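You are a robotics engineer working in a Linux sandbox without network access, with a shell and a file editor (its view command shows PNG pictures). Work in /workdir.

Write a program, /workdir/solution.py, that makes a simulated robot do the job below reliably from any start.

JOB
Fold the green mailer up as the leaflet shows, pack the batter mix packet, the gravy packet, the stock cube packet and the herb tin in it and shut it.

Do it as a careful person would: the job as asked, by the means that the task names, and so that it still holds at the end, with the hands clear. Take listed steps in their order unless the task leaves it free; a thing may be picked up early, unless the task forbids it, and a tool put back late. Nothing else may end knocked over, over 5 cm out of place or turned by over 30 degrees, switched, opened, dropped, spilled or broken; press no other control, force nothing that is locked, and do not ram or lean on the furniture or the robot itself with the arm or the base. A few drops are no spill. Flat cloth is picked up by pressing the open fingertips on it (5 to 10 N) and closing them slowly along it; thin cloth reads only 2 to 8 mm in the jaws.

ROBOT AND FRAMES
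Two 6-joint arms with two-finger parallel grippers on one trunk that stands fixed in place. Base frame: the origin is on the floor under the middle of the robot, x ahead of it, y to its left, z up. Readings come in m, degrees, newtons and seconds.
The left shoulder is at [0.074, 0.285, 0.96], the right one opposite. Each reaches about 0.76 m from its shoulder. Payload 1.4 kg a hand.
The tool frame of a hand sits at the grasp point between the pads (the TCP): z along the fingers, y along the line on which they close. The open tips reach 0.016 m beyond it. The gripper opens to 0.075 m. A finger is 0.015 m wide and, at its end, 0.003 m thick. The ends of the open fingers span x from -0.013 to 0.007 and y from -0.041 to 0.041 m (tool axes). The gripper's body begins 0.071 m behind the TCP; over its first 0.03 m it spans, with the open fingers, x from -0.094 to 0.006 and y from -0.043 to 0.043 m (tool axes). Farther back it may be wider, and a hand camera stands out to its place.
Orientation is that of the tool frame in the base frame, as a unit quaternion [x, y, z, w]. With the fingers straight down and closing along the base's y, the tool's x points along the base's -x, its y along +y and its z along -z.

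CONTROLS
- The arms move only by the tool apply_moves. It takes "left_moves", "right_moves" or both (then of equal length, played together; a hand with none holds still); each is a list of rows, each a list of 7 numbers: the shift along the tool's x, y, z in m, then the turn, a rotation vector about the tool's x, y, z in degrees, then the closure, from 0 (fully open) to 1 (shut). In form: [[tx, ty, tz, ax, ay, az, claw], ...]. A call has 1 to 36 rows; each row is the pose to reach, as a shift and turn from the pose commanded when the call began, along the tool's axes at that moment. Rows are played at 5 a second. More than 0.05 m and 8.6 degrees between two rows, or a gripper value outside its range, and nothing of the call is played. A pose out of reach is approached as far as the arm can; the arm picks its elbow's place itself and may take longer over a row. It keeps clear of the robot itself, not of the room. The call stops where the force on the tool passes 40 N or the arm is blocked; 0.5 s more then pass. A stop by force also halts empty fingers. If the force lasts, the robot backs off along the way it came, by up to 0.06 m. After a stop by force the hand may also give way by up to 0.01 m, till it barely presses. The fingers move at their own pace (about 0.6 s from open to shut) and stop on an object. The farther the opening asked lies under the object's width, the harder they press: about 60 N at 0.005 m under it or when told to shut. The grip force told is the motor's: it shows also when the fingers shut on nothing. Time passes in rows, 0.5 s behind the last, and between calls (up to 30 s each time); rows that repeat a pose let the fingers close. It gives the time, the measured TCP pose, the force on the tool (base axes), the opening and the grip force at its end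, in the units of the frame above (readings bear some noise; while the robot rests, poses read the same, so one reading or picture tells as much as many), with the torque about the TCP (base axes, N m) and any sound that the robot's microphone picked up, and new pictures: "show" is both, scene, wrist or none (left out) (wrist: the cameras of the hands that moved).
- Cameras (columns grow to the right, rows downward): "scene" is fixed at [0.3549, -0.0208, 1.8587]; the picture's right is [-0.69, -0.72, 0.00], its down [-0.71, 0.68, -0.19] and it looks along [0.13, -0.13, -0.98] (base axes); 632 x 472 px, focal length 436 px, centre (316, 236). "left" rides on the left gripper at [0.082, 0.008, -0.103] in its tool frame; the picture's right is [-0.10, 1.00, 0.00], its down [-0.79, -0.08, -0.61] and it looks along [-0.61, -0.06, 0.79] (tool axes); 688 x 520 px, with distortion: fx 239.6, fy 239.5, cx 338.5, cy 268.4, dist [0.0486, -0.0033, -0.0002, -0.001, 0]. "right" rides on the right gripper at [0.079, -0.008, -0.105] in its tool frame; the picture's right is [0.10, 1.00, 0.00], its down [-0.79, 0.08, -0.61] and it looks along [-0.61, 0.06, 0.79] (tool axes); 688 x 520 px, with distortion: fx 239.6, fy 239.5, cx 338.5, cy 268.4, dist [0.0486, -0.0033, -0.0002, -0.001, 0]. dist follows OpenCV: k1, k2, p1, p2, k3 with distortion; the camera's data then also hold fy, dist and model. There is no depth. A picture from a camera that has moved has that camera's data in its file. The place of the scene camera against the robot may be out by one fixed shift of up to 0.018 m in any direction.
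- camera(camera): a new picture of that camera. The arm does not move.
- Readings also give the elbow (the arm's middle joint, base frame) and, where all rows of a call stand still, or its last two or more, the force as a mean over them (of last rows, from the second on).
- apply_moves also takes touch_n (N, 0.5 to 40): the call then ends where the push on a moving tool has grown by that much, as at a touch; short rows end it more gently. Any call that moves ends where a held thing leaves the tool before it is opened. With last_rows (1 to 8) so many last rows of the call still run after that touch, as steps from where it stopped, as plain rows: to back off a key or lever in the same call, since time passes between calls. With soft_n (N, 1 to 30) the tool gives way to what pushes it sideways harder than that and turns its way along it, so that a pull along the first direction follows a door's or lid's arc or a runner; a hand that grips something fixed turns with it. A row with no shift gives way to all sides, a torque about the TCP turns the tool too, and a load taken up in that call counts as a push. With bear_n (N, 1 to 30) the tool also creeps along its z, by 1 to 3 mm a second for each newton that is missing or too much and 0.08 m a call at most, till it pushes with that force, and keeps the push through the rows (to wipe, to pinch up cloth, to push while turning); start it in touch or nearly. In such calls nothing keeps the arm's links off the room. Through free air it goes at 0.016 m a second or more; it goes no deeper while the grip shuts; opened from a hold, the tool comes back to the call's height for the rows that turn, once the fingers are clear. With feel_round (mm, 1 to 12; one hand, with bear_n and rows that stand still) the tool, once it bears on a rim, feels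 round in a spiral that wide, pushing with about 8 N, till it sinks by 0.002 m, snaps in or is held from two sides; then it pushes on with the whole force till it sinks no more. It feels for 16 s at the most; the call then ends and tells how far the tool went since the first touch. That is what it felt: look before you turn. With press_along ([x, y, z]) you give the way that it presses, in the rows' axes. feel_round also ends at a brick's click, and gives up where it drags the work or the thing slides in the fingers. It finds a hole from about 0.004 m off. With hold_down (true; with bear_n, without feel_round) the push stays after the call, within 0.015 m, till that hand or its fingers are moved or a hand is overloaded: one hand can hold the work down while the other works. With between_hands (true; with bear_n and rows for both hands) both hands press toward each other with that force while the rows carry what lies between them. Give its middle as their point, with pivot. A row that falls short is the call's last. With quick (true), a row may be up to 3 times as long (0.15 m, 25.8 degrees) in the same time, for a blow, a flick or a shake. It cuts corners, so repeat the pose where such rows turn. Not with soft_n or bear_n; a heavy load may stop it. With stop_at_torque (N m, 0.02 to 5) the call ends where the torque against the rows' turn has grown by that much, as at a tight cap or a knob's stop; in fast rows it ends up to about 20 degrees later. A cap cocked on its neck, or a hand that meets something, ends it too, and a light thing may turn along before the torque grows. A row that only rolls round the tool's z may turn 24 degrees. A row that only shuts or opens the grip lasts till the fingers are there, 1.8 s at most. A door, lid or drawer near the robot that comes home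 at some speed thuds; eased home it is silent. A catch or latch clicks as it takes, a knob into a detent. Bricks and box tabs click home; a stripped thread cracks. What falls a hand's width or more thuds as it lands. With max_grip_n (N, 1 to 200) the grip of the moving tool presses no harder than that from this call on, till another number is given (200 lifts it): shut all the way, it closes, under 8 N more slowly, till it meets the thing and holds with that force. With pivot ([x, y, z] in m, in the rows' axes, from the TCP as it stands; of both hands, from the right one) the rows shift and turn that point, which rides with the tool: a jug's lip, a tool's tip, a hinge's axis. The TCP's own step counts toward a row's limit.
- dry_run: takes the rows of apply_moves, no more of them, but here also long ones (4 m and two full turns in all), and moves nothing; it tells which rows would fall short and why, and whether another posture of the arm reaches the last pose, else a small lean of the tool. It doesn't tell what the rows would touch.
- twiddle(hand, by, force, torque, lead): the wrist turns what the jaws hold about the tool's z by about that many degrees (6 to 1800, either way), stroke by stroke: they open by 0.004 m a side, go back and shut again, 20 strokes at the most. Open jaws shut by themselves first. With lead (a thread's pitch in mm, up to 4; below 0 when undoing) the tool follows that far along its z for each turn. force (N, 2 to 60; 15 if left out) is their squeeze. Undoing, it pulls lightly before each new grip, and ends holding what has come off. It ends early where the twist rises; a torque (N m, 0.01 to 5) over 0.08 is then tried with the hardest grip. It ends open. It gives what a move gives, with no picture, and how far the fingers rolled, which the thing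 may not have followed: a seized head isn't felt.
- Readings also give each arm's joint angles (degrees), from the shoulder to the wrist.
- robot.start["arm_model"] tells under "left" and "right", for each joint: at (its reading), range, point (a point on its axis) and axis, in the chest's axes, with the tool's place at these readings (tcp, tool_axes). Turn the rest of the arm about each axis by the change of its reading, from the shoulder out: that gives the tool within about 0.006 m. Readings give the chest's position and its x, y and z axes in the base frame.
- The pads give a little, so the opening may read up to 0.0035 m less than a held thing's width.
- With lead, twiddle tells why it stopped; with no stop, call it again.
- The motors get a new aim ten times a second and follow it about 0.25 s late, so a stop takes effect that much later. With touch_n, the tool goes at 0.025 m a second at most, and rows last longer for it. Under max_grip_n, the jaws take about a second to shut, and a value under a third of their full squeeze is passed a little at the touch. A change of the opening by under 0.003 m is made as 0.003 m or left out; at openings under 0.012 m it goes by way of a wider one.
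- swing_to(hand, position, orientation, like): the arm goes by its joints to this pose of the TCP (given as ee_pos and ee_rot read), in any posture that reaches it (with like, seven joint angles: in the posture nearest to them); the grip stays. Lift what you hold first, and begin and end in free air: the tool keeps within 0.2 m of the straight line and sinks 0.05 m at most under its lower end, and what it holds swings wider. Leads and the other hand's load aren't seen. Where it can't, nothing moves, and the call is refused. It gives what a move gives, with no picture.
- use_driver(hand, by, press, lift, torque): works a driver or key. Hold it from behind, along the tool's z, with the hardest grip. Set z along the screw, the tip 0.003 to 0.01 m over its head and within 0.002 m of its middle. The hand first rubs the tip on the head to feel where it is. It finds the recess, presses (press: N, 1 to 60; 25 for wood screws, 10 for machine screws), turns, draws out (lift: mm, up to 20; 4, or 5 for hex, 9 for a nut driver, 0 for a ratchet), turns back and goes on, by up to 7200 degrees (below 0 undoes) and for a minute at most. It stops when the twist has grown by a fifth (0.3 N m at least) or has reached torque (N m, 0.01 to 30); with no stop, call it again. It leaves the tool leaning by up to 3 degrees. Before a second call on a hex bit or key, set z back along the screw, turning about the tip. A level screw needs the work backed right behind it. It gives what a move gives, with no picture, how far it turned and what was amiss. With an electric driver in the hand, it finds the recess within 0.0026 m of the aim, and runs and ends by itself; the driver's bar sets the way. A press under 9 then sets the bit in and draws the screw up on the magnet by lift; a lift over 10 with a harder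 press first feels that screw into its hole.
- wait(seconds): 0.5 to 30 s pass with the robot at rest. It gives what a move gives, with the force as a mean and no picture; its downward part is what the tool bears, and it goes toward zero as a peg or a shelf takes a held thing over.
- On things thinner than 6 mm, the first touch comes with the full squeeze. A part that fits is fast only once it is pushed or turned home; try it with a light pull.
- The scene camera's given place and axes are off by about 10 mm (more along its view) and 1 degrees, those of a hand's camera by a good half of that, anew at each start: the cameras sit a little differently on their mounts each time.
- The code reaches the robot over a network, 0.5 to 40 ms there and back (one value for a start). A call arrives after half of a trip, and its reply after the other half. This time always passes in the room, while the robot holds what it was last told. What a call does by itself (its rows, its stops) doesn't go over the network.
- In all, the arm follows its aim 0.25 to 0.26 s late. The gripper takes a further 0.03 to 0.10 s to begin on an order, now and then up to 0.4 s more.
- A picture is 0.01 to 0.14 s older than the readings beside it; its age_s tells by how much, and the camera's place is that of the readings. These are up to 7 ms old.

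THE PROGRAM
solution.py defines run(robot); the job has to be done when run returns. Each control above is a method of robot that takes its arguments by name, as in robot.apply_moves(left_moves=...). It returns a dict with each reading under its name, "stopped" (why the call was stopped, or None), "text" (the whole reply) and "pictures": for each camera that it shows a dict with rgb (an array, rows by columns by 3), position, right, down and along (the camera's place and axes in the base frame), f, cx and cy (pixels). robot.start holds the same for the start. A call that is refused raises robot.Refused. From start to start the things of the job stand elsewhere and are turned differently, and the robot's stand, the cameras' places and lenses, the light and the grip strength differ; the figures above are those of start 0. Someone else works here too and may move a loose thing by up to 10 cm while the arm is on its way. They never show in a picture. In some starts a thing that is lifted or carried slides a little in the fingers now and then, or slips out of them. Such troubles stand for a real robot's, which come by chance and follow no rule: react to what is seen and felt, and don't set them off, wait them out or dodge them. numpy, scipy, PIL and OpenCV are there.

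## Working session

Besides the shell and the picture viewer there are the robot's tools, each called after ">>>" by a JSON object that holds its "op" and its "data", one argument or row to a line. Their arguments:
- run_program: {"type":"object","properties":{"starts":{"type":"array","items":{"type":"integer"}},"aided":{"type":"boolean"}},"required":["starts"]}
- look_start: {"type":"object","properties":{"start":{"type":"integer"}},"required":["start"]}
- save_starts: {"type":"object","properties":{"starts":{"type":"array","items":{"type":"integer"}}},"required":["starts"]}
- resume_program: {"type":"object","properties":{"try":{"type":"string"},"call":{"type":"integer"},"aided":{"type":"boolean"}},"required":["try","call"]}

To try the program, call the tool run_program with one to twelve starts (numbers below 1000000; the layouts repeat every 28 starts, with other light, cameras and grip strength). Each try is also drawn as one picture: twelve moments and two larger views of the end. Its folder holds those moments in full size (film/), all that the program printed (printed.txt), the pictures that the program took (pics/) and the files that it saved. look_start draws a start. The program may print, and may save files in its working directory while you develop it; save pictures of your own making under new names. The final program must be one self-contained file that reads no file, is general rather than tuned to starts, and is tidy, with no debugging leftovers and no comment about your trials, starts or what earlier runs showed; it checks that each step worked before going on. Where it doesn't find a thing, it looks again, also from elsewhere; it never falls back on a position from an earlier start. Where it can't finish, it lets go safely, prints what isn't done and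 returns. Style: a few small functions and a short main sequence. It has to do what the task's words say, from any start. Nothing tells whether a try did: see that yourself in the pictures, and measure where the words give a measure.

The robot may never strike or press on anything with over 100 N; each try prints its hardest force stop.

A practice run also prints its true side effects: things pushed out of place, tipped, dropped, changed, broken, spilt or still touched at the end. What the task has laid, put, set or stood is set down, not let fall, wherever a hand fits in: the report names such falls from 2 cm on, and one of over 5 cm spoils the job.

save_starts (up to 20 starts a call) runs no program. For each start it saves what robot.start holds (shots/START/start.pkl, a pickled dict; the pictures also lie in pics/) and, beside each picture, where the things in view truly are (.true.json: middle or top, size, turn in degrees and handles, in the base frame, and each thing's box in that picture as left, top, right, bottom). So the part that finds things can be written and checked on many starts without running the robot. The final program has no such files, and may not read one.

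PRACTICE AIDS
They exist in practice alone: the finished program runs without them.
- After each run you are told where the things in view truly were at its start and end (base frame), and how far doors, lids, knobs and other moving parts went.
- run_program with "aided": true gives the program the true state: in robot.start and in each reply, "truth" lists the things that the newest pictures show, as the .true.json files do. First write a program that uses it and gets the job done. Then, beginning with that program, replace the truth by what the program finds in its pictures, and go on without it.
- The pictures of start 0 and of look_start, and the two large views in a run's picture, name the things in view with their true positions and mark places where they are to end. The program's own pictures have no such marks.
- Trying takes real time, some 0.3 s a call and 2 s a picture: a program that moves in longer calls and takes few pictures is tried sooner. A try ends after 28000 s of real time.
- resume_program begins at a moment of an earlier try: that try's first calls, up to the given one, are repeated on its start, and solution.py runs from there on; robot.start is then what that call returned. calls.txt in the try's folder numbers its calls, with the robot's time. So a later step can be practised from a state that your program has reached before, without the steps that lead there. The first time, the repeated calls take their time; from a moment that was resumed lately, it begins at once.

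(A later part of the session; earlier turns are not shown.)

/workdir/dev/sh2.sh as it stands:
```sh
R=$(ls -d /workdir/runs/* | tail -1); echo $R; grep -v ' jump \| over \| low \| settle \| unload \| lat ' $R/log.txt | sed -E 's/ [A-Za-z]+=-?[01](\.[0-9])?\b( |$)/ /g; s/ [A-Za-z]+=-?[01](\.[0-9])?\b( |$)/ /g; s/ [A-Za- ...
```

```bash
cd /workdir; sed -n 251,480p dev/ops.py
```

```text
    out.append([pt(90,30,10,38,24,50,4),pt(90,45,10,32,22,50,5),pt(90,60,10,24,20,50,6)])
    out.append([pt(90,75,8,l0+2,18,50,9)]); out.append([pt(90,90,8,l0,15,50,12)]); out.append([pt(90,105,8,l0,15,50,15)]); out.append([pt(90,115,8,l0,15,50,18)]*6)
    out.append([pt(90,105,15,30,15,56,6),pt(90,100,35,42,12,60,4)])
    out.append([pt(90,100,55,48,6,48,3),pt(90,95,75,48,0,30,3)])
    out.append([pt(90,92,88,48,0,16,3)])
    return out
def side_wall4(b,s,O0):
    h='left' if s<0 else 'right'; W=roll4(s,O0); b.use(h,0)
    b.mv('under',step=6,turn=5,track=3,fstep=3,hold=0,max_grip_n=15,**{h:W[0][0]})
    for i,w in enumerate(W): b.mv(f'roll{i}',step=10,turn=8,track=2,hold=0,**{h:w})
    b.play({h:[(*b.cmd[h],1)]*8},'squeeze',max_grip_n=25)
def press_ears(b,N=14):
    h='left'; A=angs(b); R=lean(180,0,50); b.use(h,0,x=-23,z=-2); g=66
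    def pose(B):
        Pb=onp('LBe',-105-34,126,0,{'B':B,'LBe':90}); return np.array([-106,Pb[1]-g/2-2,Pb[2]])
    goto(b,h,pose(A['B'])+[-20,0,70],R,1-g/75); b.mv('over',**{h:(pose(A['B'])+[0,0,10],None,None)}); b.both('e0')
    b.mv('touch',step=4,track=2,cap=1,**{h:[(pose(A['B']),None,None),(None,None,None,(0,0,-3))]}); b.both()
    b.mv('raise',step=4,track=2,cap=3,verbose=True,**{h:[(pose(a),None,None,(0,-1,-5)) for a in np.linspace(A['B'],91,3)[1:]]})
    b.mv('set',fstep=3,hold=3,**{h:(None,None,None,(0,0,-N))})
def press_top(b,s,N=(8,14,20)):
    h='left' if s<0 else 'right'; X=np.array([s,1,1]); R=lean(180,180,15) if s>0 else lean(180,0,20)
    b.mv('up',step=15,**{h:(X*(104,-22,100),rx(20)@lean(90),None)}); b.mv('turn',turn=8,**{h:(X*(104,-12,105),R,.5)}); b.both('p0')
    b.mv('down',step=6,track=2,cap=1,**{h:[(X*(102,-8,80),None,None),(X*(102,-8,70),None,None),(None,None,None,(0,0,-3))]}); b.both(f'p1{s}')
    for f in N: b.mv(f'press{f}',fstep=3,hold=2,keep=True,**{h:(None,None,None,(0,0,-f))})
def seat(b,s):
    h='left' if s<0 else 'right'; X=np.array([s,1,1]); R=rx(26)@lean(90)
    b.mv('loose',hold=2,**{h:(None,None,1-18/75,(0,0,0))})
    b.mv('up',step=10,track=2,**{h:(X*(105,-10,36),R,None)})
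    b.mv('seat',step=2,hold=2,max_grip_n=8,**{h:[(None,None,1),(X*(105,-10,22),None,1)]})
    b.mv('open',hold=2,**{h:(None,None,.5)})
def edge_lift2(b,s,holder,Y=-10,f=8):
    h='left' if s<0 else 'right'; b.use(h,0); R=lean(90,90+90*s,10); X=np.array([s,1,1]); F0=b.F[holder].copy()
    goto(b,h,X*(262,Y,90),R,1); b.mv('over',**{h:(X*(260,Y,14),None,None)})
    b.mv('down',step=5,track=2,cap=1,**{h:[(X*(260,Y,0),None,None),(None,None,None,(0,0,-2))]}); z=b.tipm(h)[0][2]
    b.mv('in',step=4,fstep=2,**{h:[(X*(246,Y,z),None,None,X*(-2,0,-2)),(None,None,None,X*(-f,0,-1.5))],holder:[(None,None,None),(None,None,None,F0+X*(f*.6,0,0))]})
    x=s*b.tipm(h)[0][0]
    for W in(((1,8,f,.7),(2,16,f,1.5),(4,26,f,2)),((8,37,f,1),(14,47,f,0)),((22,55,7,-1),(31,61,6,-1.5)),((42,65,5,-2),)*4):
        b.mv(f'lift{W[-1][0]}',step=6,hold=0,fstep=3,**{h:[(X*(x-dx,Y,z+dz),lean(90,90+90*s,10+dx/4),None,X*(-fx,0,fz)) for dx,dz,fx,fz in W],holder:[(None,None,None,F0+X*(w[2]*.6,0,0)) for w in W]})
    b.mv('off',step=10,fstep=5,**{h:[(b.aim[h][0]+X*(15,0,-20),None,None,(0,0,0)),(X*(262,Y,30),None,None)],holder:(None,None,None,F0)})
def roll5(s,T0,Y=-12,beta=28):
    n='RL'[s<0]; out=[]
    def pt(O,T,I,l,al,g,f=0):
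        A={n+'O':O,n+'T':T,n+'I':I}; R,t=place(A)[n+'I']; Rt=rx(beta*min(1,O/60))@lean(90,90+90*s,al)
        return (R@[s*(180+l),Y,-2]+t-s*g/2*Rt[:,1],Rt,1-g/75,f*R[:,2])
    out.append([pt(O,np.interp(O,[0,30],[T0,max(T0,35)]),np.interp(O,[0,15],[0,9]),42,np.interp(O,[0,70],[40,24]),0,np.interp(O,[0,20],[0,2.5])) for O in (0,10,20,30,45)])
    out.append([pt(O,max(T0,35),8,40,24,np.interp(O,[45,90],[0,40]),2.5) for O in (60,75,90)])
    out.append([pt(90,T,10,40,np.interp(T,[50,100],[24,15]),np.interp(T,[20,80],[50,66]),4) for T in (45,60,75,90)])
    out.append([pt(90,90,I,np.interp(I,[10,55],[40,52]),np.interp(I,[10,75],[15,0]),np.interp(I,[10,40,60,88],[66,60,44,16]),3) for I in (25,40,55,70,88)])
    return out
def side_wall5(b,s,T0):
    h='left' if s<0 else 'right'; W=roll5(s,T0); b.use(h,0); P,R=W[0][0][:2]; X=np.array([s,1,1])
    b.mv('pre',step=12,track=3,**{h:[(X*(262,P[1],max(8,P[2]-8)),R,1),(X*(240,P[1],max(8,P[2]-8)),R,1)]},max_grip_n=15)
    for i,w in enumerate(W): b.mv(f'roll{i}',step=10,turn=8,track=2,hold=0,**{h:w})
    b.mv('squeeze',hold=12,keep=False,max_grip_n=30,**{h:(None,None,1,(0,0,0))})
def roll6(s,Y=-12,beta=28):
    n='RL'[s<0]; out=[]
    def pt(O,T,I,l,al,g,f=0):
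        A={n+'O':O,n+'T':T,n+'I':I}; R,t=place(A)[n+'I']; Rt=rx(beta)@lean(90,90+90*s,al)
        return (R@[s*(180+l),Y,-2]+t-s*g/2*Rt[:,1],Rt,1-g/75,f*R[:,2])
    def po(O,r,al,f):
        R,t=place({n+'O':O})[n+'O']; Rt=rx(beta*np.clip((O-30)/60,0,1))@lean(90,90+90*s,al)
        return (R@[s*(108+r),Y,-4]+t,Rt,1,f*R[:,2])
    out.append([po(3.5,125,42,0),po(5,92,42,0)])
    out.append([po(12,84,42,2),po(22,68,40,4),po(32,56,38,5)])
    out.append([po(O,54,np.interp(O,[30,90],[38,25]),4) for O in (45,60,75,90)])
    out.append([po(90,72,25,3),pt(90,35,8,25,24,30,4),pt(90,45,10,40,24,55,4)])
    out.append([pt(90,T,10,40,np.interp(T,[50,100],[24,15]),np.interp(T,[20,80],[50,66]),4) for T in (58,72,86,100)])
    out.append([pt(90,np.interp(I,[50,88],[100,92]),I,np.interp(I,[10,55],[40,52]),np.interp(I,[10,75],[15,0]),np.interp(I,[10,40,60,88],[66,60,44,16]),3) for I in (25,40,55,70,88)])
    return out
def side_wall6(b,s):
    h='left' if s<0 else 'right'; W=roll6(s); b.use(h,0); P,R=W[0][0][:2]; X=np.array([s,1,1])
    b.mv('pre',step=12,track=3,**{h:(X*(258,P[1],9),R,1)},max_grip_n=15)
    for i,w in enumerate(W): b.mv(f'roll{i}',step=10,turn=8,track=2,hold=0,**{h:w})
    b.play({h:[(*b.cmd[h],1)]*8},'squeeze',max_grip_n=25)
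def wing_back(b,Y=102):
    h='left'; b.use(h,0); R=lean(160,75,40)
    goto(b,h,(-150,0,165),R,1); b.mv('wing',step=12,track=3,**{h:[((-138,30,148),R,1),((-138,Y,148),R,1)]}); b.both('w0'); b.wait(2)
    b.mv('back',**{h:[((-140,40,150),R,1),((-170,0,165),R,1)]})
def wing(b,s,W1=155,d=45,u=70,back=18):
    n='RL'[s<0]+'W'; h='left' if s<0 else 'right'; W=[]
    o0,o1=((110,15,38),(140,80,42)) if s<0 else ((90,180,42),(55,115,42))
    for a in np.linspace(-25,W1,13):
        L=np.interp(a,[0,25,90,W1],[0,6,0,-back])
        W.append((onp(n,s*(96.5+d),131+u,-5,{'B':89,'Lid':L,n:a}),slerp(lean(*o0),lean(*o1),max(0,a-30)/(W1-30)),1))
    b.use(h,0); P,R,_=W[0]; goto(b,h,P+[s*55,-60,20],R,1)
    b.mv('pre',step=20,**{h:[(P+[s*45,0,15],None,None),W[0]]})
    for a,c in((1,4),(4,6),(6,9),(9,11),(11,13)): b.mv(f'wing{c}',step=12,turn=8,track=2,hold=0,**{h:W[a:c]})
    b.both('wm%d'%s)
    b.mv('back',step=20,turn=8,hold=0,**{h:W[-2:6:-1]+[(W[7][0]+[s*50,-20,20],None,None)]})
RB=lean(170,60,18); RA=lean(90,180,28)
def tk(L,T,f=0,t=42,X=-35,off=-4):
    R,p=place({'B':89.5,'Lid':L,'Tuck':T})['Tuck']; return (R@[X,260.7+t,off]+p,RB,1,f*R[:,2])
def ld(L,f=0,r=65,X=55,off=-3):
    R,p=place({'B':89.5,'Lid':L})['Lid']; return (R@[X,131+r,off]+p,RA,1,f*R[:,2])
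def close_lid(b):
    h='left'; b.use(h,0); P=tk(-7,0)[0]
    goto(b,h,(-150,20,270),RB,1); b.mv('pre',step=20,track=3,left=[(P+[-30,0,35],None,None),tk(-7,0)])
    for A in((0,8,16),(24,30)): b.mv(f'lid{A[-1]}',step=14,track=2,hold=0,left=[tk(a,2) for a in A])
    b.mv('unload',fstep=6,hold=3,right=(None,None,None,(0,0,0))); b.play({'right':[(*b.cmd['right'],.6)]*3},'open')
    b.mv('up',right=[(b.aim['right'][0]+[25,0,45],None,None),((190,-50,120),lean(120,180,30),1)]); b.both('c0')
    for A in((36,42),(50,58),(66,74),(82,88)): b.mv(f'lid{A[-1]}',step=14,track=2,hold=0,left=[tk(a,2) for a in A])
    b.both('c1')
def tuck_in(b):
    b.mv('over',right=(ld(88)[0]+[20,0,40],RA,1)); b.mv('land',step=8,track=2,cap=1,right=[ld(88),ld(88,5)])
    for W in(((88,15,6,5),(87,30,7,5)),((86,45,6,5),(83,60,5,4)),((76,75,4,3),(67,88,4,2)),((59,96,4,2),),((58,106,4,2),(58,116,4,2))):
        b.mv(f'tuck{W[-1][1]}',step=6,track=2,hold=0,cap=3,left=[tk(L,T,f) for L,T,f,g in W],right=[ld(L,g) for L,T,f,g in W])
    b.both('c2')
    b.mv('enter',step=4,track=2,cap=3,left=[tk(64,114,4),tk(72,108,3,t=34)],right=[ld(64,4),ld(74,6)]); b.both('c3')
    b.mv('off',left=(b.aim['left'][0]+[0,-20,10],None,None,(0,0,0)))
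    b.mv('off',left=(b.aim['left'][0]+[-30,0,70],None,None)); b.both('c4')
    b.mv('down',step=4,track=2,right=[ld(82,8),ld(90,8)]); b.both()
def lid_grip(b,top=55,X=-35):
    h='left'; b.use(h,0); R0=lean(180,0,20)
    def g(L,c=1,F=(0,0,0)): return (tk(L,0,0,30,X,0)[0],rx(L)@R0,c,F)
    L0=angs(b).get('Lid',0); P,R=g(L0)[:2]
    goto(b,h,P-R[:,2]*55+[-20,0,0],R,.4); b.mv('down',step=12,track=3,left=g(L0,.4))
    b.play({h:[(*b.cmd[h],1)]*6},'close',max_grip_n=30)
    for A in((L0,15,22),(30,38),(46,top)): b.mv(f'lid{A[-1]}',step=12,track=2,hold=0,fstep=3,left=[g(a,1,(0,-np.interp(a,[5,20,45],[0,2,0]),-np.interp(a,[25,50],[7,2.5]))) for a in A])
    b.both('g0'); b.mv('back',step=14,fstep=3,left=[g(45),g(32)]); b.play({h:[(*b.cmd[h],.5)]*3},'open'); P,R=g(32)[:2]
    b.mv('out',left=(P-R[:,2]*55,None,None)); b.both()
def lid_down(b):
    L0=angs(b)['Lid']
    b.mv('pre',left=[(tk(L0-12,0,t=80)[0],RB,1),tk(L0-6,0)])
    for A in((L0+5,42),(50,58),(66,74),(82,88)): b.mv(f'lid{A[-1]}',step=14,track=2,hold=0,left=[tk(a,2) for a in A])
    b.both('c1')
def tuck_in(b):
    b.mv('over',right=(ld(88)[0]+[20,0,40],RA,1)); b.mv('land',step=8,track=2,cap=1,fstep=3,right=[ld(88),ld(88,10)])
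    for W in(((88,10,8,11),(88,20,12,11)),((87,30,12,10),(86,45,9,8)),((83,60,7,6),),((76,75,6,5),(67,88,6,4)),((59,96,6,3),),((58,106,6,3),(58,116,6,3))):
        b.mv(f'tuck{W[-1][1]}',step=6,track=2,hold=0,cap=4,fstep=2.5,left=[tk(L,T,f) for L,T,f,g in W],right=[ld(L,g) for L,T,f,g in W])
    b.both('c2')
    b.mv('enter',step=4,track=2,cap=3,left=[tk(64,114,6),tk(72,108,5,t=34)],right=[ld(64,4),ld(74,6)]); b.both('c3')
    b.mv('off',fstep=3,left=(b.aim['left'][0]+[0,-20,10],None,None,(0,0,0)))
    b.mv('off',left=(b.aim['left'][0]+[-30,0,70],None,None)); b.both('c4')
    b.mv('down',step=4,track=2,right=[ld(82,8),ld(90,8)]); b.both()
def lid_take(b,L=48):
    h='left'; b.use('right',0)
    b.mv('over',right=(ld(L,off=-30)[0]+[25,0,10],RA,1)); b.mv('land',step=8,track=2,cap=1,fstep=3,right=[ld(L),ld(L+3,4)])
    b.mv('unload',hold=0,fstep=4,left=(None,None,None,(0,0,0))); b.play({h:[(*b.cmd[h],.4)]*3},'open'); P,R=b.aim[h]
    b.mv('out',left=(P-R[:,2]*45,None,None)); b.both()
    b.mv('lid',step=6,track=2,right=[ld(62,5),ld(75,5),ld(88,6)])
    b.mv('pre',left=[(tk(88,0,off=-70)[0],RB,1),tk(88,0,off=-12)]); b.both('c1')
def tuck_in(b):
    for W in(((88,0,2,12),(88,10,8,13),(88,20,12,13)),((87,30,12,12),(86,45,9,9)),((83,60,7,6),),((76,75,6,4),(67,88,6,3)),((59,96,6,2),),((58,106,6,2),(58,116,6,2))):
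        b.mv(f'tuck{W[-1][1]}',step=6,track=2,hold=0,cap=4,fstep=2.5,left=[tk(L,T,f) for L,T,f,g in W],right=[ld(L,g) for L,T,f,g in W])
    b.both('c2')
    b.mv('enter',step=4,track=2,cap=3,left=[tk(64,114,6),tk(72,108,5,t=34)],right=[ld(64,4),ld(74,6)]); b.both('c3')
    b.mv('off',fstep=3,left=(b.aim['left'][0]+[0,-20,10],None,None,(0,0,0)))
    b.mv('off',left=(b.aim['left'][0]+[-30,0,70],None,None)); b.both('c4')
    b.mv('down',step=4,track=2,right=[ld(82,8),ld(90,10)]); b.both()
def tk2(L,T,f=0,t=42,X=35,off=-4,dz=0):
    R,p=place({'B':90,'Lid':L,'Tuck':T})['Tuck']; return (R@[X,260.7+t,off]+p,lean(140,65,np.interp(L,[0,50,85],[32,10,0])),1,f*R[:,2]+[0,0,dz])
def hold_top(b,N=18,Y=25):
    h='right'; b.use(h,0); R=lean(90,175,35)
    goto(b,h,(160,Y,110),R,1); b.mv('over',step=10,track=3,right=((108,Y,78),R,1))
    b.mv('land',step=4,track=2,cap=2,right=[((105,Y,68),R,1),(None,None,None,(0,0,-3))]); b.mv('hold',fstep=4,hold=2,keep=True,right=(None,None,None,(0,0,-N)))
def shut2(b):
    h='left'; b.use(h,0); P,R=tk2(-7,0)[:2]
    b.mv('pre',step=20,track=3,left=[(P+[-30,0,35],R,1),tk2(-7,0)])
    for A in((0,8,16),(24,32),(42,52,62),(72,80,88)): b.mv(f'lid{A[-1]}',step=14,track=2,hold=0,left=[tk2(a,3,np.interp(a,[0,20,50],[0,2,1])) for a in A])
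    b.both()
    if angs(b)["Lid"]<75 and not os.environ.get("ANG"): return
    for W in(((88,10,6),(88,20,10)),((87,30,10),(86,45,8)),((83,60,6),),((76,75,5),(67,88,5)),((59,96,5),),((58,106,5),(58,116,5))):
        b.mv(f'tuck{W[-1][1]}',step=6,track=2,hold=0,cap=4,fstep=2.5,left=[tk2(*w) for w in W])
    b.both('c2')
    b.mv('enter',step=4,track=2,cap=3,left=[tk2(64,114,5,dz=-1),tk2(72,108,5,t=34,dz=-2)]); b.both('c3')
    b.mv('off',fstep=3,left=(b.aim['left'][0]+[0,-25,5],None,None,(0,0,0)))
    b.mv('off',left=(b.aim['left'][0]+[-30,0,70],None,None)); b.both('c4')
def shut3(b):
    for W in(((87.7,47,7),(87,57,7)),((86,66,7),(84,76,7)),((78,84,6),(72,89,6)),((65,94,5),(59,98,5)),((58,106,5),(58,116,5))):
        b.mv(f'tuck{W[-1][1]}',step=6,track=2,hold=0,cap=4,fstep=2.5,left=[tk2(*w) for w in W])
    b.both('c2')
    b.mv('enter',step=4,track=2,cap=3,verbose=True,left=[tk2(64,114,5,dz=-1),tk2(72,108,5,t=34,dz=-2)]); b.both('c3')
    b.mv('off',fstep=3,left=(b.aim['left'][0]+[0,-25,5],None,None,(0,0,0)))
    b.mv('off',left=(b.aim['left'][0]+[-30,0,70],None,None)); b.both('c4')
    R=lean(180,0,10)
    b.mv('over',left=((-5,-40,135),R,1)); b.mv('down',step=6,track=3,left=[((-5,-45,85),R,1,(0,0,-2))]); b.mv('down',step=5,track=3,left=[((-5,-45,68),R,1,(0,0,-3))])
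    for f in(8,16): b.mv('press',fstep=3,keep=True,left=(None,None,None,(0,0,-f)))
    release(b,'left',(-120,0,90)); release(b,'right',(80,-20,60)); b.both('c5'); b.wait(20); b.both()
def tpt(L,T,t,X,off):
    R,p=place({'B':90,'Lid':L,'Tuck':T})['Tuck']; return R@[X,260.7+t,off]+p,R[:,2]
def twist(b,X=10):
    h='left'; b.use(h,0); R0=lean(180,0,15)
    def g(a,c=1,f=4):
        L=np.interp(a,[0,40,80],[0,0,-6]); return (tpt(L,a-L,14,X,0)[0],rx(a)@R0,c,(0,0,-f))
    P,R=g(8)[:2]
    b.mv('pre',left=(np.array([-130,P[1],P[2]+45]),R,.3)); b.mv('in',step=16,track=3,left=[(P+[-70,0,15],R,.3),g(8,.3,0)])
    b.play({h:[(*b.cmd[h],1)]*6},'close',max_grip_n=40)
    for A in((18,30),(45,60),(70,80)): b.mv(f'tw{A[-1]}',step=12,turn=6,track=3,hold=0,left=[g(a) for a in A])
    b.both('t0'); b.mv('back',turn=8,fstep=4,left=[g(55,1,0)],hold=2); b.play({h:[(*b.cmd[h],.6)]*3},'open'); P,R=g(55)[:2]
    b.mv('out',left=(P-R[:,2]*65,None,None)); b.both()
def overtuck(b,X=10,top=150):
    h='left'; R0=lean(180,0,15); T0=angs(b)['Tuck']
    def g(T,f=0,off=-4):
        P,n=tpt(np.interp(T,[60,90,top],[3,2,-8]),T,42,X,off); return (P,rx(np.interp(T,[50,top],[5,45]))@R0,1,f*n+[0,0,-f/4])
    b.mv('pre',left=[(b.aim[h][0]+[0,0,25],rx(30)@R0,1),g(T0,0,-25)]); b.mv('touch',step=10,track=3,left=g(T0))
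    for A in((70,85),(100,115),(128,140,top)): b.mv(f'ot{A[-1]}',step=8,track=2,hold=0,left=[g(a,np.interp(a,[55,90],[0,5])) for a in A])
    b.both('t1'); b.mv('back',step=15,fstep=4,left=[g(120),g(90),g(70,0,-20)]); b.both()
def lpt(L,r,X,off):
    R,p=place({'B':90.5,'Lid':L})['Lid']; return R@[X,260.7-r,off]+p,R[:,2]
def straddle(b,X=25):
    h='left'; R0=lean(180,0,15)
    def g(L,a,gp,f=0,r=33,off=-2):
        P,n=lpt(L,r,X,off); R=rx(a)@R0; y=rx(a)@[0,1,0]; return (P-y*gp/2,R,1-gp/75,f*n)
    P,R,_,_=g(0,2,75,off=-7)
    b.mv('pre',track=3,left=(P+[0,0,60],R,0),hold=3); b.mv('down',step=12,track=3,left=(P,R,0)); b.both('s0')
    for A in((2,10,18),(26,34),(44,54)): b.mv(f'lid{A[-1]}',step=12,track=2,hold=0,left=[g(L,L*.4,75,4) for L in A])
    b.mv('squeeze',step=3,track=2,max_grip_n=40,left=[g(56,24,55,3),g(58,28,34,3)]); b.both('s1')
    b.mv('enter',step=6,track=2,left=[g(66,32,34,3),g(73,36,34,3)]); b.both('s2')
    b.mv('open',step=4,track=2,left=[g(73,20,45,3),g(73,0,70,3)]); b.both('s3')
    for L,f in((80,4),(86,5),(90,6),(90,12),(90,20)): b.mv(f'shut{L}',step=6,track=2,fstep=3,left=g(L,0,75,f))
    b.both('s4'); release(b,'left',(-120,0,90)); release(b,'right',(80,-20,60)); b.both('c5'); b.wait(20); b.both()
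def fork(b,X=25,top=140):
    h='left'; R0=lean(180,0,15); T0=angs(b)['Tuck']
    def g(T,f=0,off=-3,gp=64):
        P,n=tpt(np.interp(T,[50,85,top],[-1,3,0]),T,np.interp(T,[50,90],[33,38]),X,off); a=5; y=rx(a)@[0,1,0]; return (P+y*gp/2,rx(a)@R0,1-gp/75,f*n+[0,0,-f/3])
    b.mv('pre',left=[(b.aim[h][0]+[0,0,20],rx(30)@R0,1),(g(T0,0,-22)[0]+[0,0,25],rx(15)@R0,.15),g(T0,0,-22)]); b.mv('touch',step=10,track=3,left=g(T0))
    for A in((70,85),(100,115),(128,top)): b.mv(f'ot{A[-1]}',step=8,track=2,hold=0,left=[g(a,np.interp(a,[55,90],[0,5])) for a in A])
    b.both('t1')
    if angs(b)['Tuck']<110 and not os.environ.get('ANG'): return
    def g(L,a,gp,f=0,r=36,off=-2,d=0):
        P,n=lpt(L,r,X,off); R=rx(a)@R0; y=rx(a)@[0,1,0]; return (P-y*gp/2,R,1-gp/75,f*n+d*(rx(L)@[0,0,-1]))
    b.mv('narrow',step=4,track=3,hold=0,max_grip_n=40,left=g(2,4,40,2,d=5))
    for A in((10,18),(26,34),(44,54),(62,)): b.mv(f'lid{A[-1]}',step=12,track=2,hold=0,left=[g(L,max(4,L-28),40,4,d=3) for L in A])
    b.both('s1')
    if angs(b)['Tuck']<103 and not os.environ.get('ANG'): return
    b.mv('enter',step=6,track=2,left=[g(74,40,40,4,d=2)]); b.both('s2')
    b.mv('open',step=4,track=2,left=[g(75,20,50,4),g(75,0,72,4)]); b.both('s3')
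    for L,f in((81,4),(87,5),(90,6),(90,12),(90,20)): b.mv(f'shut{L}',step=6,track=2,fstep=3,left=g(L,0,75,f))
    b.both('s4'); release(b,'left',(-20,0,110)); release(b,'right',(80,-20,60)); b.both('c5'); b.wait(20); b.both()
```

```bash
cd /workdir; ls runs | tail -40 | tr '\n' ' '; ls runs/079_start21; cat solution.py; cat dev/sh3.sh; cat dev/vis.py; cat dev/build.sh
```

```text
058_start21 059_start21 060_start21 061_start21 062_start21 063_start21 064_start21 065_start21 066_start21 067_start21 068_start21 069_start21 070_start21 071_start21 072_start21 073_start21 074_start21 075_start21 076_start21 077_start21 078_start21 079_start21 080_start0 080_start12 080_start2 080_start28 080_start3 080_start33 080_start5 080_start6 081_start21 082_start21 083_start21 084_start21 085_start21 086_start21 087_start21 088_start21 089_start21 090_start21 calls.txt
film
film.png
l1_left.pkl
l1_left.png
l1_right.pkl
l1_right.png
l1_scene.pkl
l1_scene.png
l2_left.pkl
l2_left.png
l2_right.pkl
l2_right.png
l2_scene.pkl
l2_scene.png
l3_left.pkl
l3_left.png
l3_right.pkl
l3_right.png
l3_scene.pkl
l3_scene.png
log.txt
p0_left.pkl
p0_left.png
p0_right.pkl
p0_right.png
p0_scene.pkl
p0_scene.png
p1-1_left.pkl
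p1-1_left.png
p1-1_right.pkl
p1-1_right.png
p1-1_scene.pkl
p1-1_scene.png
pics
printed.txt
solution.py
st
w0_left.pkl
w0_left.png
w0_right.pkl
w0_right.png
w0_scene.pkl
w0_scene.png
w1_left.pkl
w1_left.png
w1_right.pkl
w1_right.png
w1_scene.pkl
w1_scene.png
import sys,time; sys.path.insert(0,'/workdir/dev')
from ops import *
@guard
def run(robot):
    b=Bot3(robot,'/workdir/runs/088_start21/st/562.pkl'); fork(b)
bash /workdir/dev/sh2.sh ${1:-60} | sed -E 's/ [A-Za-z]+=-?0\.[0-9]//g; s/ [RL](Fe|Be|O|T|I)=[0-9.]+//g'
import sys,pickle,json,time,glob,os; sys.path.insert(0,'/workdir/dev')
from core import *
from PIL import Image
np.set_printoptions(precision=2,suppress=True,linewidth=220)
TRUE={'front':'front wall','back':'back wall','lid':'lid','tuck':'tuck flap'}
for h in SIDE: TRUE.update({f'{h} front ear':f'{h} front ear',f'{h} back ear':f'{h} back ear',f'{h} wing':f'{h} lid wing',f'{h} outer':f'{h} outer wall',f'{h} top':f'{h} wall top',f'{h} inner':f'{h} inner wall'})
AB={'front':'F','back':'B','lid':'Lid','tuck':'Tk'}
for h in SIDE: AB.update({f'{h} {n}':h[0].upper()+a for n,a in(('front ear','Fe'),('back ear','Be'),('wing','W'),('outer','O'),('top','T'),('inner','I'))})
def overlay(T,v):
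    im=np.ascontiguousarray(v.rgb.copy()); lens=T.lens(v)[0]; E=v.edges(lens,T.shape(),T.balls(v)); st,S=v.edge_strength(lens,E,2)
    for u,o,s in zip(v.pixels(lens,E.points),E.open,S.max(axis=1,initial=0)):
        cv2.circle(im,(int(u[0]*16),int(u[1]*16)),18,((255,255,0) if o else (0,255,255)) if s>.035 else (255,0,255),-1,cv2.LINE_AA,4)
    return im if v.camera=='scene' else im[::-1,::-1]
def sheet(ims,name,cols=2,sc=1):
    ims=[cv2.resize(np.ascontiguousarray(i),None,fx=sc,fy=sc,interpolation=cv2.INTER_AREA) for i in ims]
    h,w=max(i.shape[0] for i in ims),max(i.shape[1] for i in ims); W=np.zeros((h*((len(ims)+cols-1)//cols),w*cols,3),np.uint8)
    for k,i in enumerate(ims): W[h*(k//cols):h*(k//cols)+i.shape[0],w*(k%cols):w*(k%cols)+i.shape[1]]=i
    Image.fromarray(W).save(f'/workdir/view/{name}.png')
def tip_in_box(T,h,q):
    P=posture(h,q+T.joint_errors(h,q)); o,yaw=T.frame(); return rz(-yaw)@(P.tcp+P.rot@FINGERTIP-o)
cd /workdir; cat src/[a-z]_*.py > dev/core.py
```

```bash
cd /workdir; cat /tmp/t4.py; echo ------; cat /tmp/t3.py | head -50; echo -----; cat dev/mock.py; echo ----; cat dev/col.py
```

```text
import sys; sys.path.insert(0,'/workdir/dev')
from vis import *
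def load(name):
    run,n=name.split('/'); V=[]
    for c in('scene','left','right'):
        p,r,now=pickle.load(open(f'/workdir/runs/{run}_start21/{n}_{c}.pkl','rb')); V.append(View(c,p,r))
    H=[pickle.load(open(f,'rb')) for f in glob.glob(f'/workdir/runs/{run}_start21/st/r*.pkl')]; H.sort(key=lambda x:-abs(x['clock']-r['clock'])); tr={}
    for x in H: tr.update({t['name'].replace('green mailer ',''):t for t in x.get('truth',[])})
    tr.update(now); m=tr['green mailer']
    return V,vec(m['centre'][0]*1000,m['centre'][1]*1000,m['yaw']),{k:tr[v]['now'] if v in tr else None for k,v in TRUE.items()}
if __name__=='__main__':
  rng=np.random.default_rng(0); ims=[]
  for name in '072/s0 072/s1 072/s2 072/s3 072/s4 072/s6 072/s7 075/p0 077/l1 079/w1 079/l3 081/w2 086/h0 088/t1 090/s3 090/c5'.split():
    V,pl,A=load(name); T=pickle.load(open('/tmp/T21.pkl','rb')); T.assume('place',pl+[4.5,-10,-1.8]+rng.normal(size=3)*[10,10,4],vec(12,12,5))
    for k,a in A.items(): T.assume(k,(a or 0)+rng.normal()*2,3)
    for v in V: T.take_in(v)
    t0=time.time(); n=T.refine(V)
    print(name,n,(T['place']-pl).round(1),' '.join(f"{AB[k]}={a:.0f}{T[k][0]-a:+.0f}({T.doubt(k)[0]:.0f})" if a is not None else AB[k]+'?' for k,a in A.items() if a is None or abs(T[k][0]-a)>2.5),round(time.time()-t0,1))
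    if name in('072/s3','072/s6','079/w1'): ims+=[overlay(T,v) for v in V[1:]]
  sheet(ims,'o',2)
------
import sys; sys.path.insert(0,'/workdir/dev')
from vis import *
r=pickle.load(open('/workdir/shots/21/start.pkl','rb')); T=Tracker(); V=View('scene',r['pictures']['scene'],r); T.assume('place',[380,180,-90],vec(20,20,5))
T.search(V,range(-270,90,8)); T.refine([V]); E=[]
for k in range(22):
    s=''
    for h in SIDE:
        p,r,t=pickle.load(open(f'/workdir/runs/008_start21/c_{h}_{k}.pkl','rb')); v=View(h,p,r); a=tip_in_box(T,h,v.joints[h]); T.take_in(v); n=T.refine([v]); e=tip_in_box(T,h,v.joints[h])-a; E.append(e)
        s+=f' {n} {e.round(1)}'
    print(k,s,(T['place']-[413.5,92,-101.5]).round(1))
print(np.sqrt((np.array(E)[10:]**2).mean(0)))
for h in SIDE: print([T[f'{h} {n}'] for n in ARM_DOUBTS])
pickle.dump(T,open('/tmp/T21.pkl','wb'))
-----
"""offline kinematic check of solution.py: python3 dev/mock.py START"""
import sys,os,pickle,json,runpy,numpy as np
sys.path.insert(0,'/workdir/dev')
from kin import *
class Mock:
    class Refused(Exception): pass
    def __init__(s,st):
        s.start=pickle.load(open(f'/workdir/shots/{st}/start.pkl','rb'))
        s.truth=json.load(open(f'/workdir/shots/{st}/pics/000_scene.true.json'))['things']; s.start['truth']=s.truth
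        if len(sys.argv)>2:
            s.start.update(pickle.load(open(sys.argv[2],'rb'))); s.truth=s.start['truth']
        s.q={h:q6(s.start,h) for h in('left','right')}; s.P={h:fk(h,s.q[h]) for h in s.q}; s.c={h:0 for h in s.q}; s.t=0; s.n=0
    def reply(s):
        r=dict(s.start); r['clock']=s.t
        for h in s.q:
            p,R=fk(h,s.q[h]); r[h+'_ee_pos']=list(p); r[h+'_ee_rot']=list(Rot.from_matrix(R).as_quat()); r[h+'_joint angles']=list(np.insert(s.q[h],2,0)); r[h+'_finger_gap']=0.075*(1-s.c[h])
        return r
    def apply_moves(s,**kw):
        s.n+=1
        for h in s.q:
            rows=kw.get(h+'_moves')
            if rows is None: continue
            assert 1<=len(rows)<=36
            p0,R0=s.P[h]; worst=0
            for row in rows:
                p,R=p0+R0@np.array(row[:3]),R0@rv(row[3:6])
                if np.linalg.norm(p-s.P[h][0])>0.05*(3 if kw.get('quick') else 1) or Rot.from_matrix(R.T@s.P[h][1]).magnitude()>np.radians(8.6*(3 if kw.get('quick') else 1)): print('ROW TOO LONG',s.n,h)
                assert 0<=row[6]<=1
                s.q[h],e=ik(h,p,R,s.q[h]); s.P[h]=(p,R); s.c[h]=row[6]
                if e>worst: worst=e; wq=s.q[h]
            if worst>0.001: print('short',s.n,h,round(worst,4),wq.round())
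        s.t+=0.5+0.2*len(rows or kw.get('left_moves')); return s.reply()
    def swing_to(s,hand,position,orientation,like=None):
        s.n+=1; s.P[hand]=(np.array(position),Rot.from_quat(orientation).as_matrix()); s.q[hand],e=ik(hand,*s.P[hand],None if like is None else np.delete(like,2))
        if e>0.001: print('swing short',s.n,hand,round(e,4),s.q[hand].round())
        return s.reply()
    def wait(s,seconds): s.n+=1; return s.reply()
    def camera(s,camera): s.n+=1; return {'pictures':{camera:s.start['pictures'][camera]},'truth':s.truth}
os.makedirs('/tmp/mock',exist_ok=True); os.chdir('/tmp/mock')
if os.path.exists('log.txt'): os.remove('log.txt')
m=Mock(int(sys.argv[1])); runpy.run_path('/workdir/solution.py')['run'](m); print('mock done',m.n,'calls',round(m.t),'s')
----
import pickle
from kin import *
CAP,XC=pickle.load(open('/workdir/dev/caps.pkl','rb'))
def frames(h,q):
    P,A,tcp=chain(h); R=np.eye(3); t=np.zeros(3); out=[]
    for i in range(6):
        Ri=rod(A[i],np.radians(q[i]-Q0[i])); t=t+R@(P[i]-Ri@P[i]); R=R@Ri; out.append((R,R@P[i]+t))
    out[5]=(R@DOWN,R@tcp+t); return out
def segs(h,q,c):
    Fr=frames(h,q); A=[];B=[];r=[]
    for k,(l,_,_,_,f) in enumerate(CAP):
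        a,b,rr=XC[7*k:7*k+3],XC[7*k+3:7*k+6],XC[7*k+6]; R,t=Fr[l]
        for s in ((1,-1) if f else (1 if h=='left' else -1,)):
            m=np.array([1,s,1]); o=np.array([0,f*s*0.0375*(1-c),0]); A.append(t+R@(a*m+o)); B.append(t+R@(b*m+o)); r.append(rr)
    return np.array(A),np.array(B),np.array(r)
def segdist(a,b,c,d):
    u=(b-a)[:,None]; v=(d-c)[None]; w=a[:,None]-c[None]
    A=(u*u).sum(-1)+1e-12;Bq=(u*v).sum(-1);C=(v*v).sum(-1)+1e-12;Dq=(u*w).sum(-1);E=(v*w).sum(-1)
    s=np.clip((Bq*E-C*Dq)/(A*C-Bq*Bq+1e-14),0,1); t=np.clip((Bq*s+E)/C,0,1); s=np.clip((Bq*t-Dq)/A,0,1)
    return np.linalg.norm(w+s[...,None]*u-t[...,None]*v,axis=-1)
def gap(ql,qr,cl=1,cr=1):
    a,b,r=segs('left',ql,cl); c,d,r2=segs('right',qr,cr); return (segdist(a,b,c,d)-r[:,None]-r2).min()
```

```bash
cd /workdir; for n in 061 062 063 064 065 066 067 068 069 070 071 072 073 074 075 076 077 078 079 081 082 083 084 086 088; do echo "== $n"; tail -n +4 runs/${n}_start21/solution.py | cut -c1-420; done
```

```text
== 061
def run(robot):
    b=Bot3(robot); b.M=rz(-101.3); h='left'
    slide(b,(.375,.19),sy=1); b.both('s0'); reframe(b)
    b.mv(left=(None,None,0),hold=2); b.jump('right',(420,-60,220),lean(90))
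    raise_wall(b,h,(-40,-61),-90,0,44,16,11,12); b.both('s1')
== 062
def run(robot):
    b=Bot3(robot,'/workdir/runs/061_start21/st/44.pkl'); h='left'
    pinch2(b,h,(-40,-131),-90,0,42,16,11,12)
    if angs(b)['F']<10: return
    raise_wall(b,h,(-40,-61),-90,0,44,16,11,12); b.both('s1')
    if angs(b)['F']<40: return
    front_wall(b); b.mv(left=((-60,-20,160),None,0)); b.both('s2')
    back_wall2(b); reframe(b); b.both('s3')
== 063
def run(robot):
    b=Bot3(robot,'/workdir/runs/062_start21/st/138.pkl'); G,R=b.aim['right']; G=G.copy()
    b.mv('unload',fstep=4,right=(None,None,None,(0,0,0)))
    for z in range(8,81,8):
        r=b.mv(f'lift{z}',right=(G+[0,0,z],None,None))
        log('    lid',[ (k,b.now[k]['centre']) for k in ('lid','left lid wing') if k in b.now], r['right_gripper_force'], r['right_ft_torque'])
        if r['stopped']: break
    b.both('b')
== 064
def run(robot):
    b=Bot3(robot,'/workdir/runs/061_start21/st/44.pkl'); h='left'
    b.jump('right',(560,-60,220),lean(90))
    for E,d,xl in(((243,0),0,15),((-243,0),180,0)):
        for N in(20,26):
            if pinch2(b,h,E,d,90,42,N,9,xl,y=30,need=67): break
    pinch2(b,h,(-152,208),180,90,45,14,8,-20)
    pinch2(b,h,(-40,-131),-90,0,34,16,11,12); b.both('s1')
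    if angs(b)['F']<10: return
    front_wall2(b); b.mv(left=((-60,-20,160),None,0)); b.both('s2')
== 065
@guard
def run(robot):
    b=Bot3(robot,'/workdir/runs/064_start21/st/175.pkl'); h='left'; reframe(b); b.A0=dict(F=81,B=75)
    b.mv(right=((220,-40,150),None,None))
    pinch(b,h,(-88,208),180,90,48,xl=-20,grip=10); b.both()
    if angs(b)['LW']<15: return
    back_wall(b); reframe(b); b.mv(left=PL,right=PR); b.both('s1')
    grip_front(b,'left',X=85,tilt=33); carry(b,'left',(.385,.164)); b.both(); reframe(b)
    ear(b,'RFe',152); b.both(); reframe(b); back_ear(b,1); b.mv(right=PR); b.both('s2')
    let_go(b,'left'); b.mv(left=PL); reframe(b)
    grip_front(b,'right',X=73,tilt=30); b.both(); reframe(b)
    ear(b,'LFe',152); b.both(); reframe(b); back_ear(b,-1); b.both('s3'); reframe(b)
    hold_back(b,N=14); let_go(b,'right'); b.mv(right=((220,-20,150),lean(90,180,35),1)); b.both('s4'); reframe(b)
    edge_lift(b,1,'left'); b.both('s5'); reframe(b)
    if angs(b)['RO']<10: return
    side_wall3(b,1,angs(b)['RO']); b.both('s6')
    b.play({'right':[(*b.cmd['right'],.5)]*4},'open'); b.both('s7')
== 066
def run(robot):
    b=Bot3(robot,'/workdir/runs/065_start21/st/332.pkl')
    side_wall3(b,1,32); b.both('s6')
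    b.play({'right':[(*b.cmd['right'],.5)]*4},'open'); b.both('s7')
== 067
def run(robot):
    b=Bot3(robot,'/workdir/runs/065_start21/st/332.pkl')
    side_wall4(b,1,32); b.both('s6')
    b.mv('drag',fstep=3,hold=3,right=(None,None,None,(0,0,-22)),max_grip_n=40)
    b.mv('unload',fstep=8,right=(None,None,None,(0,0,0)))
    b.play({'right':[(*b.cmd['right'],.5)]*4},'open'); b.both('s7')
== 068
def run(robot):
    b=Bot3(robot,'/workdir/runs/067_start21/st/346.pkl'); h='right'
    b.both('a'); b.o=b.frame()[0]
    R=b.aim[h][1]; b.use(h,25 if R[0,1]<0 else -25); log(b.tipm(h)[0])
    R=rx(22)@lean(90,180,20)
    b.mv('near',step=4,track=2,right=((88,-10,69),R,None,(-1,0,-5))); b.both('b')
    b.mv('near',step=4,track=2,right=((94,-10,69),R,None,(-1,0,-6))); b.both()
    for f in (9,12,16,20):
        b.mv(f'press{f}',hold=2,keep=True,right=(None,None,None,(-1,0,-f))); b.both()
    b.both('c')
== 069
def run(robot):
    b=Bot3(robot,'/workdir/runs/065_start21/st/317.pkl')
    b.mv('F90',fstep=2,right=(onp('F',73,-106.5,0,{'F':91}),rx(-1)@lean(180,180,30),None,(0,2,-5)))
    b.mv('deep',step=4,fstep=3,hold=2,max_grip_n=4,left=((-104,18,6),lean(90,90,35),None,(0,-1,-10)))
    b.mv('set',fstep=3,hold=4,max_grip_n=50,left=(None,None,None,(0,0,-12))); b.both('h')
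    let_go(b,'right'); b.both()
    edge_lift(b,1,'left'); side_wall3(b,1,32); b.both('s6')
    b.play({'right':[(*b.cmd['right'],.5)]*4},'open'); b.both('s7')
== 070
def run(robot):
    b=Bot3(robot,'/workdir/runs/065_start21/st/317.pkl'); b.A0=dict(B=77)
    let_go(b,'left',70); b.mv(left=(b.aim['left'][0]+[-50,-20,30],None,None))
    b.mv('F90',fstep=2,right=(onp('F',73,-106.5,0,{'F':91}),rx(-1)@lean(180,180,30),None,(0,2,-5))); b.both()
    press_ears(b); b.both('h')
    let_go(b,'right'); b.both()
    edge_lift(b,1,'left'); side_wall3(b,1,32); b.both('s6')
    b.play({'right':[(*b.cmd['right'],.5)]*4},'open'); b.both('s7')
== 071
def run(robot):
    b=Bot3(robot,'/workdir/runs/065_start21/st/317.pkl')
    b.mv('F90',fstep=2,right=(onp('F',73,-106.5,0,{'F':91}),rx(-1)@lean(180,180,30),None,(0,1,-5)))
    b.mv('deep',step=4,turn=3,fstep=3,hold=2,track=2,cap=5,max_grip_n=4,left=((-104,11,20),lean(90,90,46),None,(0,-2,-4)))
    b.mv('set',fstep=3,hold=4,max_grip_n=50,left=[(None,None,None,(0,-2,-4))]*4+[(None,None,None,(0,0,-12))]); b.both('h')
    let_go(b,'right'); b.both()
    if angs(b)['F']<86 or angs(b)['B']<86: return
    edge_lift(b,1,'left'); side_wall3(b,1,32); b.both('s6')
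    b.mv('unload',right=(None,None,None,(0,0,0)))
    b.play({'right':[(*b.cmd['right'],.5)]*4},'open'); b.both('s7')
== 072
@guard
def run(robot):
    b=Bot3(robot,'/workdir/runs/064_start21/st/171.pkl'); h='left'; b.A0=dict(F=87,B=75)
    arc=lambda a,f:((-30,-66.5-54*cosd(a-2),1.5+54*sind(a-2)),None,0,f*np.array([0,sind(a),cosd(a)]))
    for k,f in enumerate((7,9,11,13,15)):
        b.mv('more',step=4,hold=3,keep=True,left=arc(150,f))
        if angs(b)['F']>149: break
    b.wait(4); b.mv('back',step=15,fstep=4,left=[arc(a,0) for a in(130,100,85,70)]+[(arc(70,0)[0]+np.array([0,-5,50]),None,None)])
    release(b,'right',(30,-20,110)); reframe(b); b.mv(left=((-60,-20,160),None,0)); b.both('s0')
    b.mv(right=((220,-40,150),None,None))
    pinch(b,h,(-88,208),180,90,48,xl=-20,grip=10); b.both()
    if angs(b)['LW']<15: return
    back_wall(b); reframe(b); b.mv(left=PL,right=PR); b.both('s1')
    grip_front(b,'left',F=88,X=85,tilt=33); carry(b,'left',(.385,.164)); b.both(); reframe(b)
    ear(b,'RFe',152); b.both(); reframe(b); back_ear(b,1); b.mv(right=PR); b.both('s2')
    let_go(b,'left'); b.mv(left=PL); reframe(b)
    grip_front(b,'right',F=88,X=73,tilt=30); b.both(); reframe(b)
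    ear(b,'LFe',152); b.both(); reframe(b); back_ear(b,-1); b.both('s3'); reframe(b)
    hold_back(b,N=14); let_go(b,'right'); b.mv(right=((220,-20,150),lean(90,180,35),1)); b.both('s4'); reframe(b)
    edge_lift(b,1,'left')
    if angs(b)['RO']<10: return
    side_wall3(b,1,32); b.both('s6')
    b.mv('unload',right=(None,None,None,(0,0,0)))
    b.play({'right':[(*b.cmd['right'],.5)]*4},'open'); b.both('s7')
== 073
def run(robot):
    b=Bot3(robot,'/workdir/runs/072_start21/st/364.pkl'); h='right'; reframe(b)
    b.mv('up',step=10,track=2,right=((104,-15,35),None,None))
    b.play({h:[(*b.cmd[h],1)]*8},'squeeze',max_grip_n=8)
    for f in (6,12,18): b.mv(f'drag{f}',fstep=3,hold=2,keep=True,right=(None,None,None,(0,0,-f)))
    b.mv('unload',fstep=6,right=(None,None,None,(0,0,0)))
    b.play({h:[(*b.cmd[h],.5)]*4},'open')
    b.mv('up',right=[((104,-35,95),None,None),((104,-15,100),lean(170,180,20),1)]); b.both('p0')
    b.mv('down',step=6,track=2,cap=1,right=[((101,-5,80),None,None),((101,-5,70),None,None),(None,None,None,(0,0,-3))]); b.both('p1')
    for f in (6,10,14,18,22): b.mv(f'press{f}',fstep=3,hold=2,keep=True,right=(None,None,None,(0,0,-f)))
    release(b,h,(20,-10,50)); b.both('p2')
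== 074
def run(robot):
    b=Bot3(robot,'/workdir/runs/072_start21/st/364.pkl'); h='right'; reframe(b)
    press_top(b,1)
    if angs(b)['RT']<78: return
    let_go(b,'left',70); b.mv(left=((-220,-30,130),lean(90,0,20),1)); b.both('l0'); reframe(b)
    edge_lift(b,-1,'right')
    if angs(b)['LO']<10: return
    side_wall3(b,-1,32); b.both('l1')
    b.mv('unload',left=(None,None,None,(0,0,0)))
    b.play({'left':[(*b.cmd['left'],.5)]*4},'open'); b.both('l2')
    release(b,'right',(60,-20,80))
    if angs(b)['LT']+angs(b)['LI']<170: return
    press_top(b,-1); release(b,'left',(-60,-20,80)); b.both('l3')
== 075
def run(robot):
    b=Bot3(robot,'/workdir/runs/072_start21/st/364.pkl'); h='right'; reframe(b)
    seat(b,1); press_top(b,1)
    if angs(b)['RT']<78: return
    let_go(b,'left',70); b.mv(left=((-220,-30,130),lean(90,0,20),1)); b.both('l0'); reframe(b)
    edge_lift(b,-1,'right')
    if angs(b)['LO']<10: return
    side_wall3(b,-1,32); b.both('l1'); seat(b,-1); b.both('l2')
    release(b,'right',(60,-20,80))
    if angs(b)['LT']+angs(b)['LI']<170: return
    press_top(b,-1); release(b,'left',(-60,-20,80)); b.both('l3')
== 076
def run(robot):
    b=Bot3(robot,'/workdir/runs/075_start21/st/386.pkl'); reframe(b)
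    edge_lift2(b,-1,'right'); b.both('l0')
    if angs(b)['LT']<10: return
    side_wall5(b,-1,angs(b)['LT']); b.both('l1'); seat(b,-1); b.both('l2')
    release(b,'right',(60,-20,80))
    if angs(b)['LT']+angs(b)['LI']<170: return
    press_top(b,-1,(8,14)); release(b,'left',(-60,-20,80)); b.both('l3')
== 077
def run(robot):
    b=Bot3(robot,'/workdir/runs/075_start21/st/386.pkl'); reframe(b)
    release(b,'right',(-20,-30,50)); grip_front(b,'right',F=89,X=45,tilt=30,N=13)
    edge_lift2(b,-1,'right',f=7); b.both('l0')
    if angs(b)['LT']<10: return
    side_wall5(b,-1,angs(b)['LT']); b.both('l1'); seat(b,-1); b.both('l2')
    if angs(b)['LT']+angs(b)['LI']<170: return
    press_top(b,-1,(8,14)); release(b,'left',(-60,-20,80)); b.both('l3')
== 078
def run(robot):
    b=Bot3(robot,'/workdir/runs/077_start21/st/405.pkl'); reframe(b)
    side_wall6(b,-1); b.both('l1')
    if angs(b)['LT']+angs(b)['LI']<160: return
    seat(b,-1); b.both('l2')
    press_top(b,-1,(8,14)); release(b,'left',(-60,-20,80)); let_go(b,'right'); b.both('l3')
== 079
def run(robot):
    b=Bot3(robot,'/workdir/runs/077_start21/st/405.pkl'); reframe(b)
    b.mv(left=((-262,-10,130),None,None)); wing_back(b); b.both('w1'); b.mv(left=((-262,-10,90),lean(90,0,42),1))
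    if angs(b)['LW']>6: return
    side_wall6(b,-1); b.both('l1')
    if angs(b)['LT']+angs(b)['LI']<160: return
    seat(b,-1); b.both('l2')
    press_top(b,-1,(8,14)); release(b,'left',(-60,-20,80)); let_go(b,'right'); b.both('l3')
== 081
def run(robot):
    b=Bot3(robot,'/workdir/runs/079_start21/st/465.pkl'); reframe(b); b.A0=dict(F=90)
    grip_front(b,'right',F=90,X=78,tilt=35,N=12)
    wing(b,-1); b.both('w1'); let_go(b,'right'); b.mv(right=((200,-40,150),lean(90,180,40),1)); reframe(b)
    grip_front(b,'left',F=90,X=78,tilt=35,N=12)
    wing(b,1); b.both('w2')
== 082
def run(robot):
    b=Bot3(robot,'/workdir/runs/081_start21/st/499.pkl'); reframe(b); b.A0=dict(F=90)
    b.jump('right',(200,-40,150),lean(90,180,40))
    wing(b,1,160); b.both('w2'); let_go(b,'left'); b.mv(left=((-200,-40,150),lean(150,20,30),1)); reframe(b)
    grip_front(b,'right',F=90,X=70,tilt=35,N=12); reframe(b)
    close_lid(b)
    if angs(b)['Lid']<75: return
    reframe(b); tuck_in(b)
== 083
def run(robot):
    b=Bot3(robot,'/workdir/runs/082_start21/st/531.pkl'); b.A0=dict(F=90)
    for a,f in((8,1),(16,2),(24,3),(30,4),(34,5),(34,6),(34,8)):
        b.mv(f'lid{a}',step=14,track=2,hold=1,left=tk(a,4,f))
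        if f==3: b.both('b0')
        if angs(b)['Lid']>26: break
    b.both('b1'); b.mv('back',step=14,fstep=4,left=tk(10,0)); b.both()
== 084
def run(robot):
    b=Bot3(robot,'/workdir/runs/082_start21/st/531.pkl'); b.A0=dict(F=90)
    b.mv(left=(b.aim['left'][0]+[-20,0,45],None,None))
    b.mv('unload',fstep=6,hold=3,right=(None,None,None,(0,0,0))); b.play({'right':[(*b.cmd['right'],.6)]*3},'open')
    b.mv('up',right=[(b.aim['right'][0]+[25,0,45],None,None),((190,-50,120),lean(120,180,30),1)]); b.both(); reframe(b)
    lid_grip(b); reframe(b); lid_down(b)
    if angs(b)["Lid"]<75 and not os.environ.get("ANG"): return
    reframe(b); tuck_in(b)
== 086
def run(robot):
    b=Bot3(robot,'/workdir/runs/084_start21/st/536.pkl'); b.A0=dict(F=90); reframe(b)
    hold_top(b); b.both('h0'); shut2(b)
== 088
def run(robot):
    b=Bot3(robot,'/workdir/runs/086_start21/st/545.pkl'); twist(b); overtuck(b); straddle(b)
```

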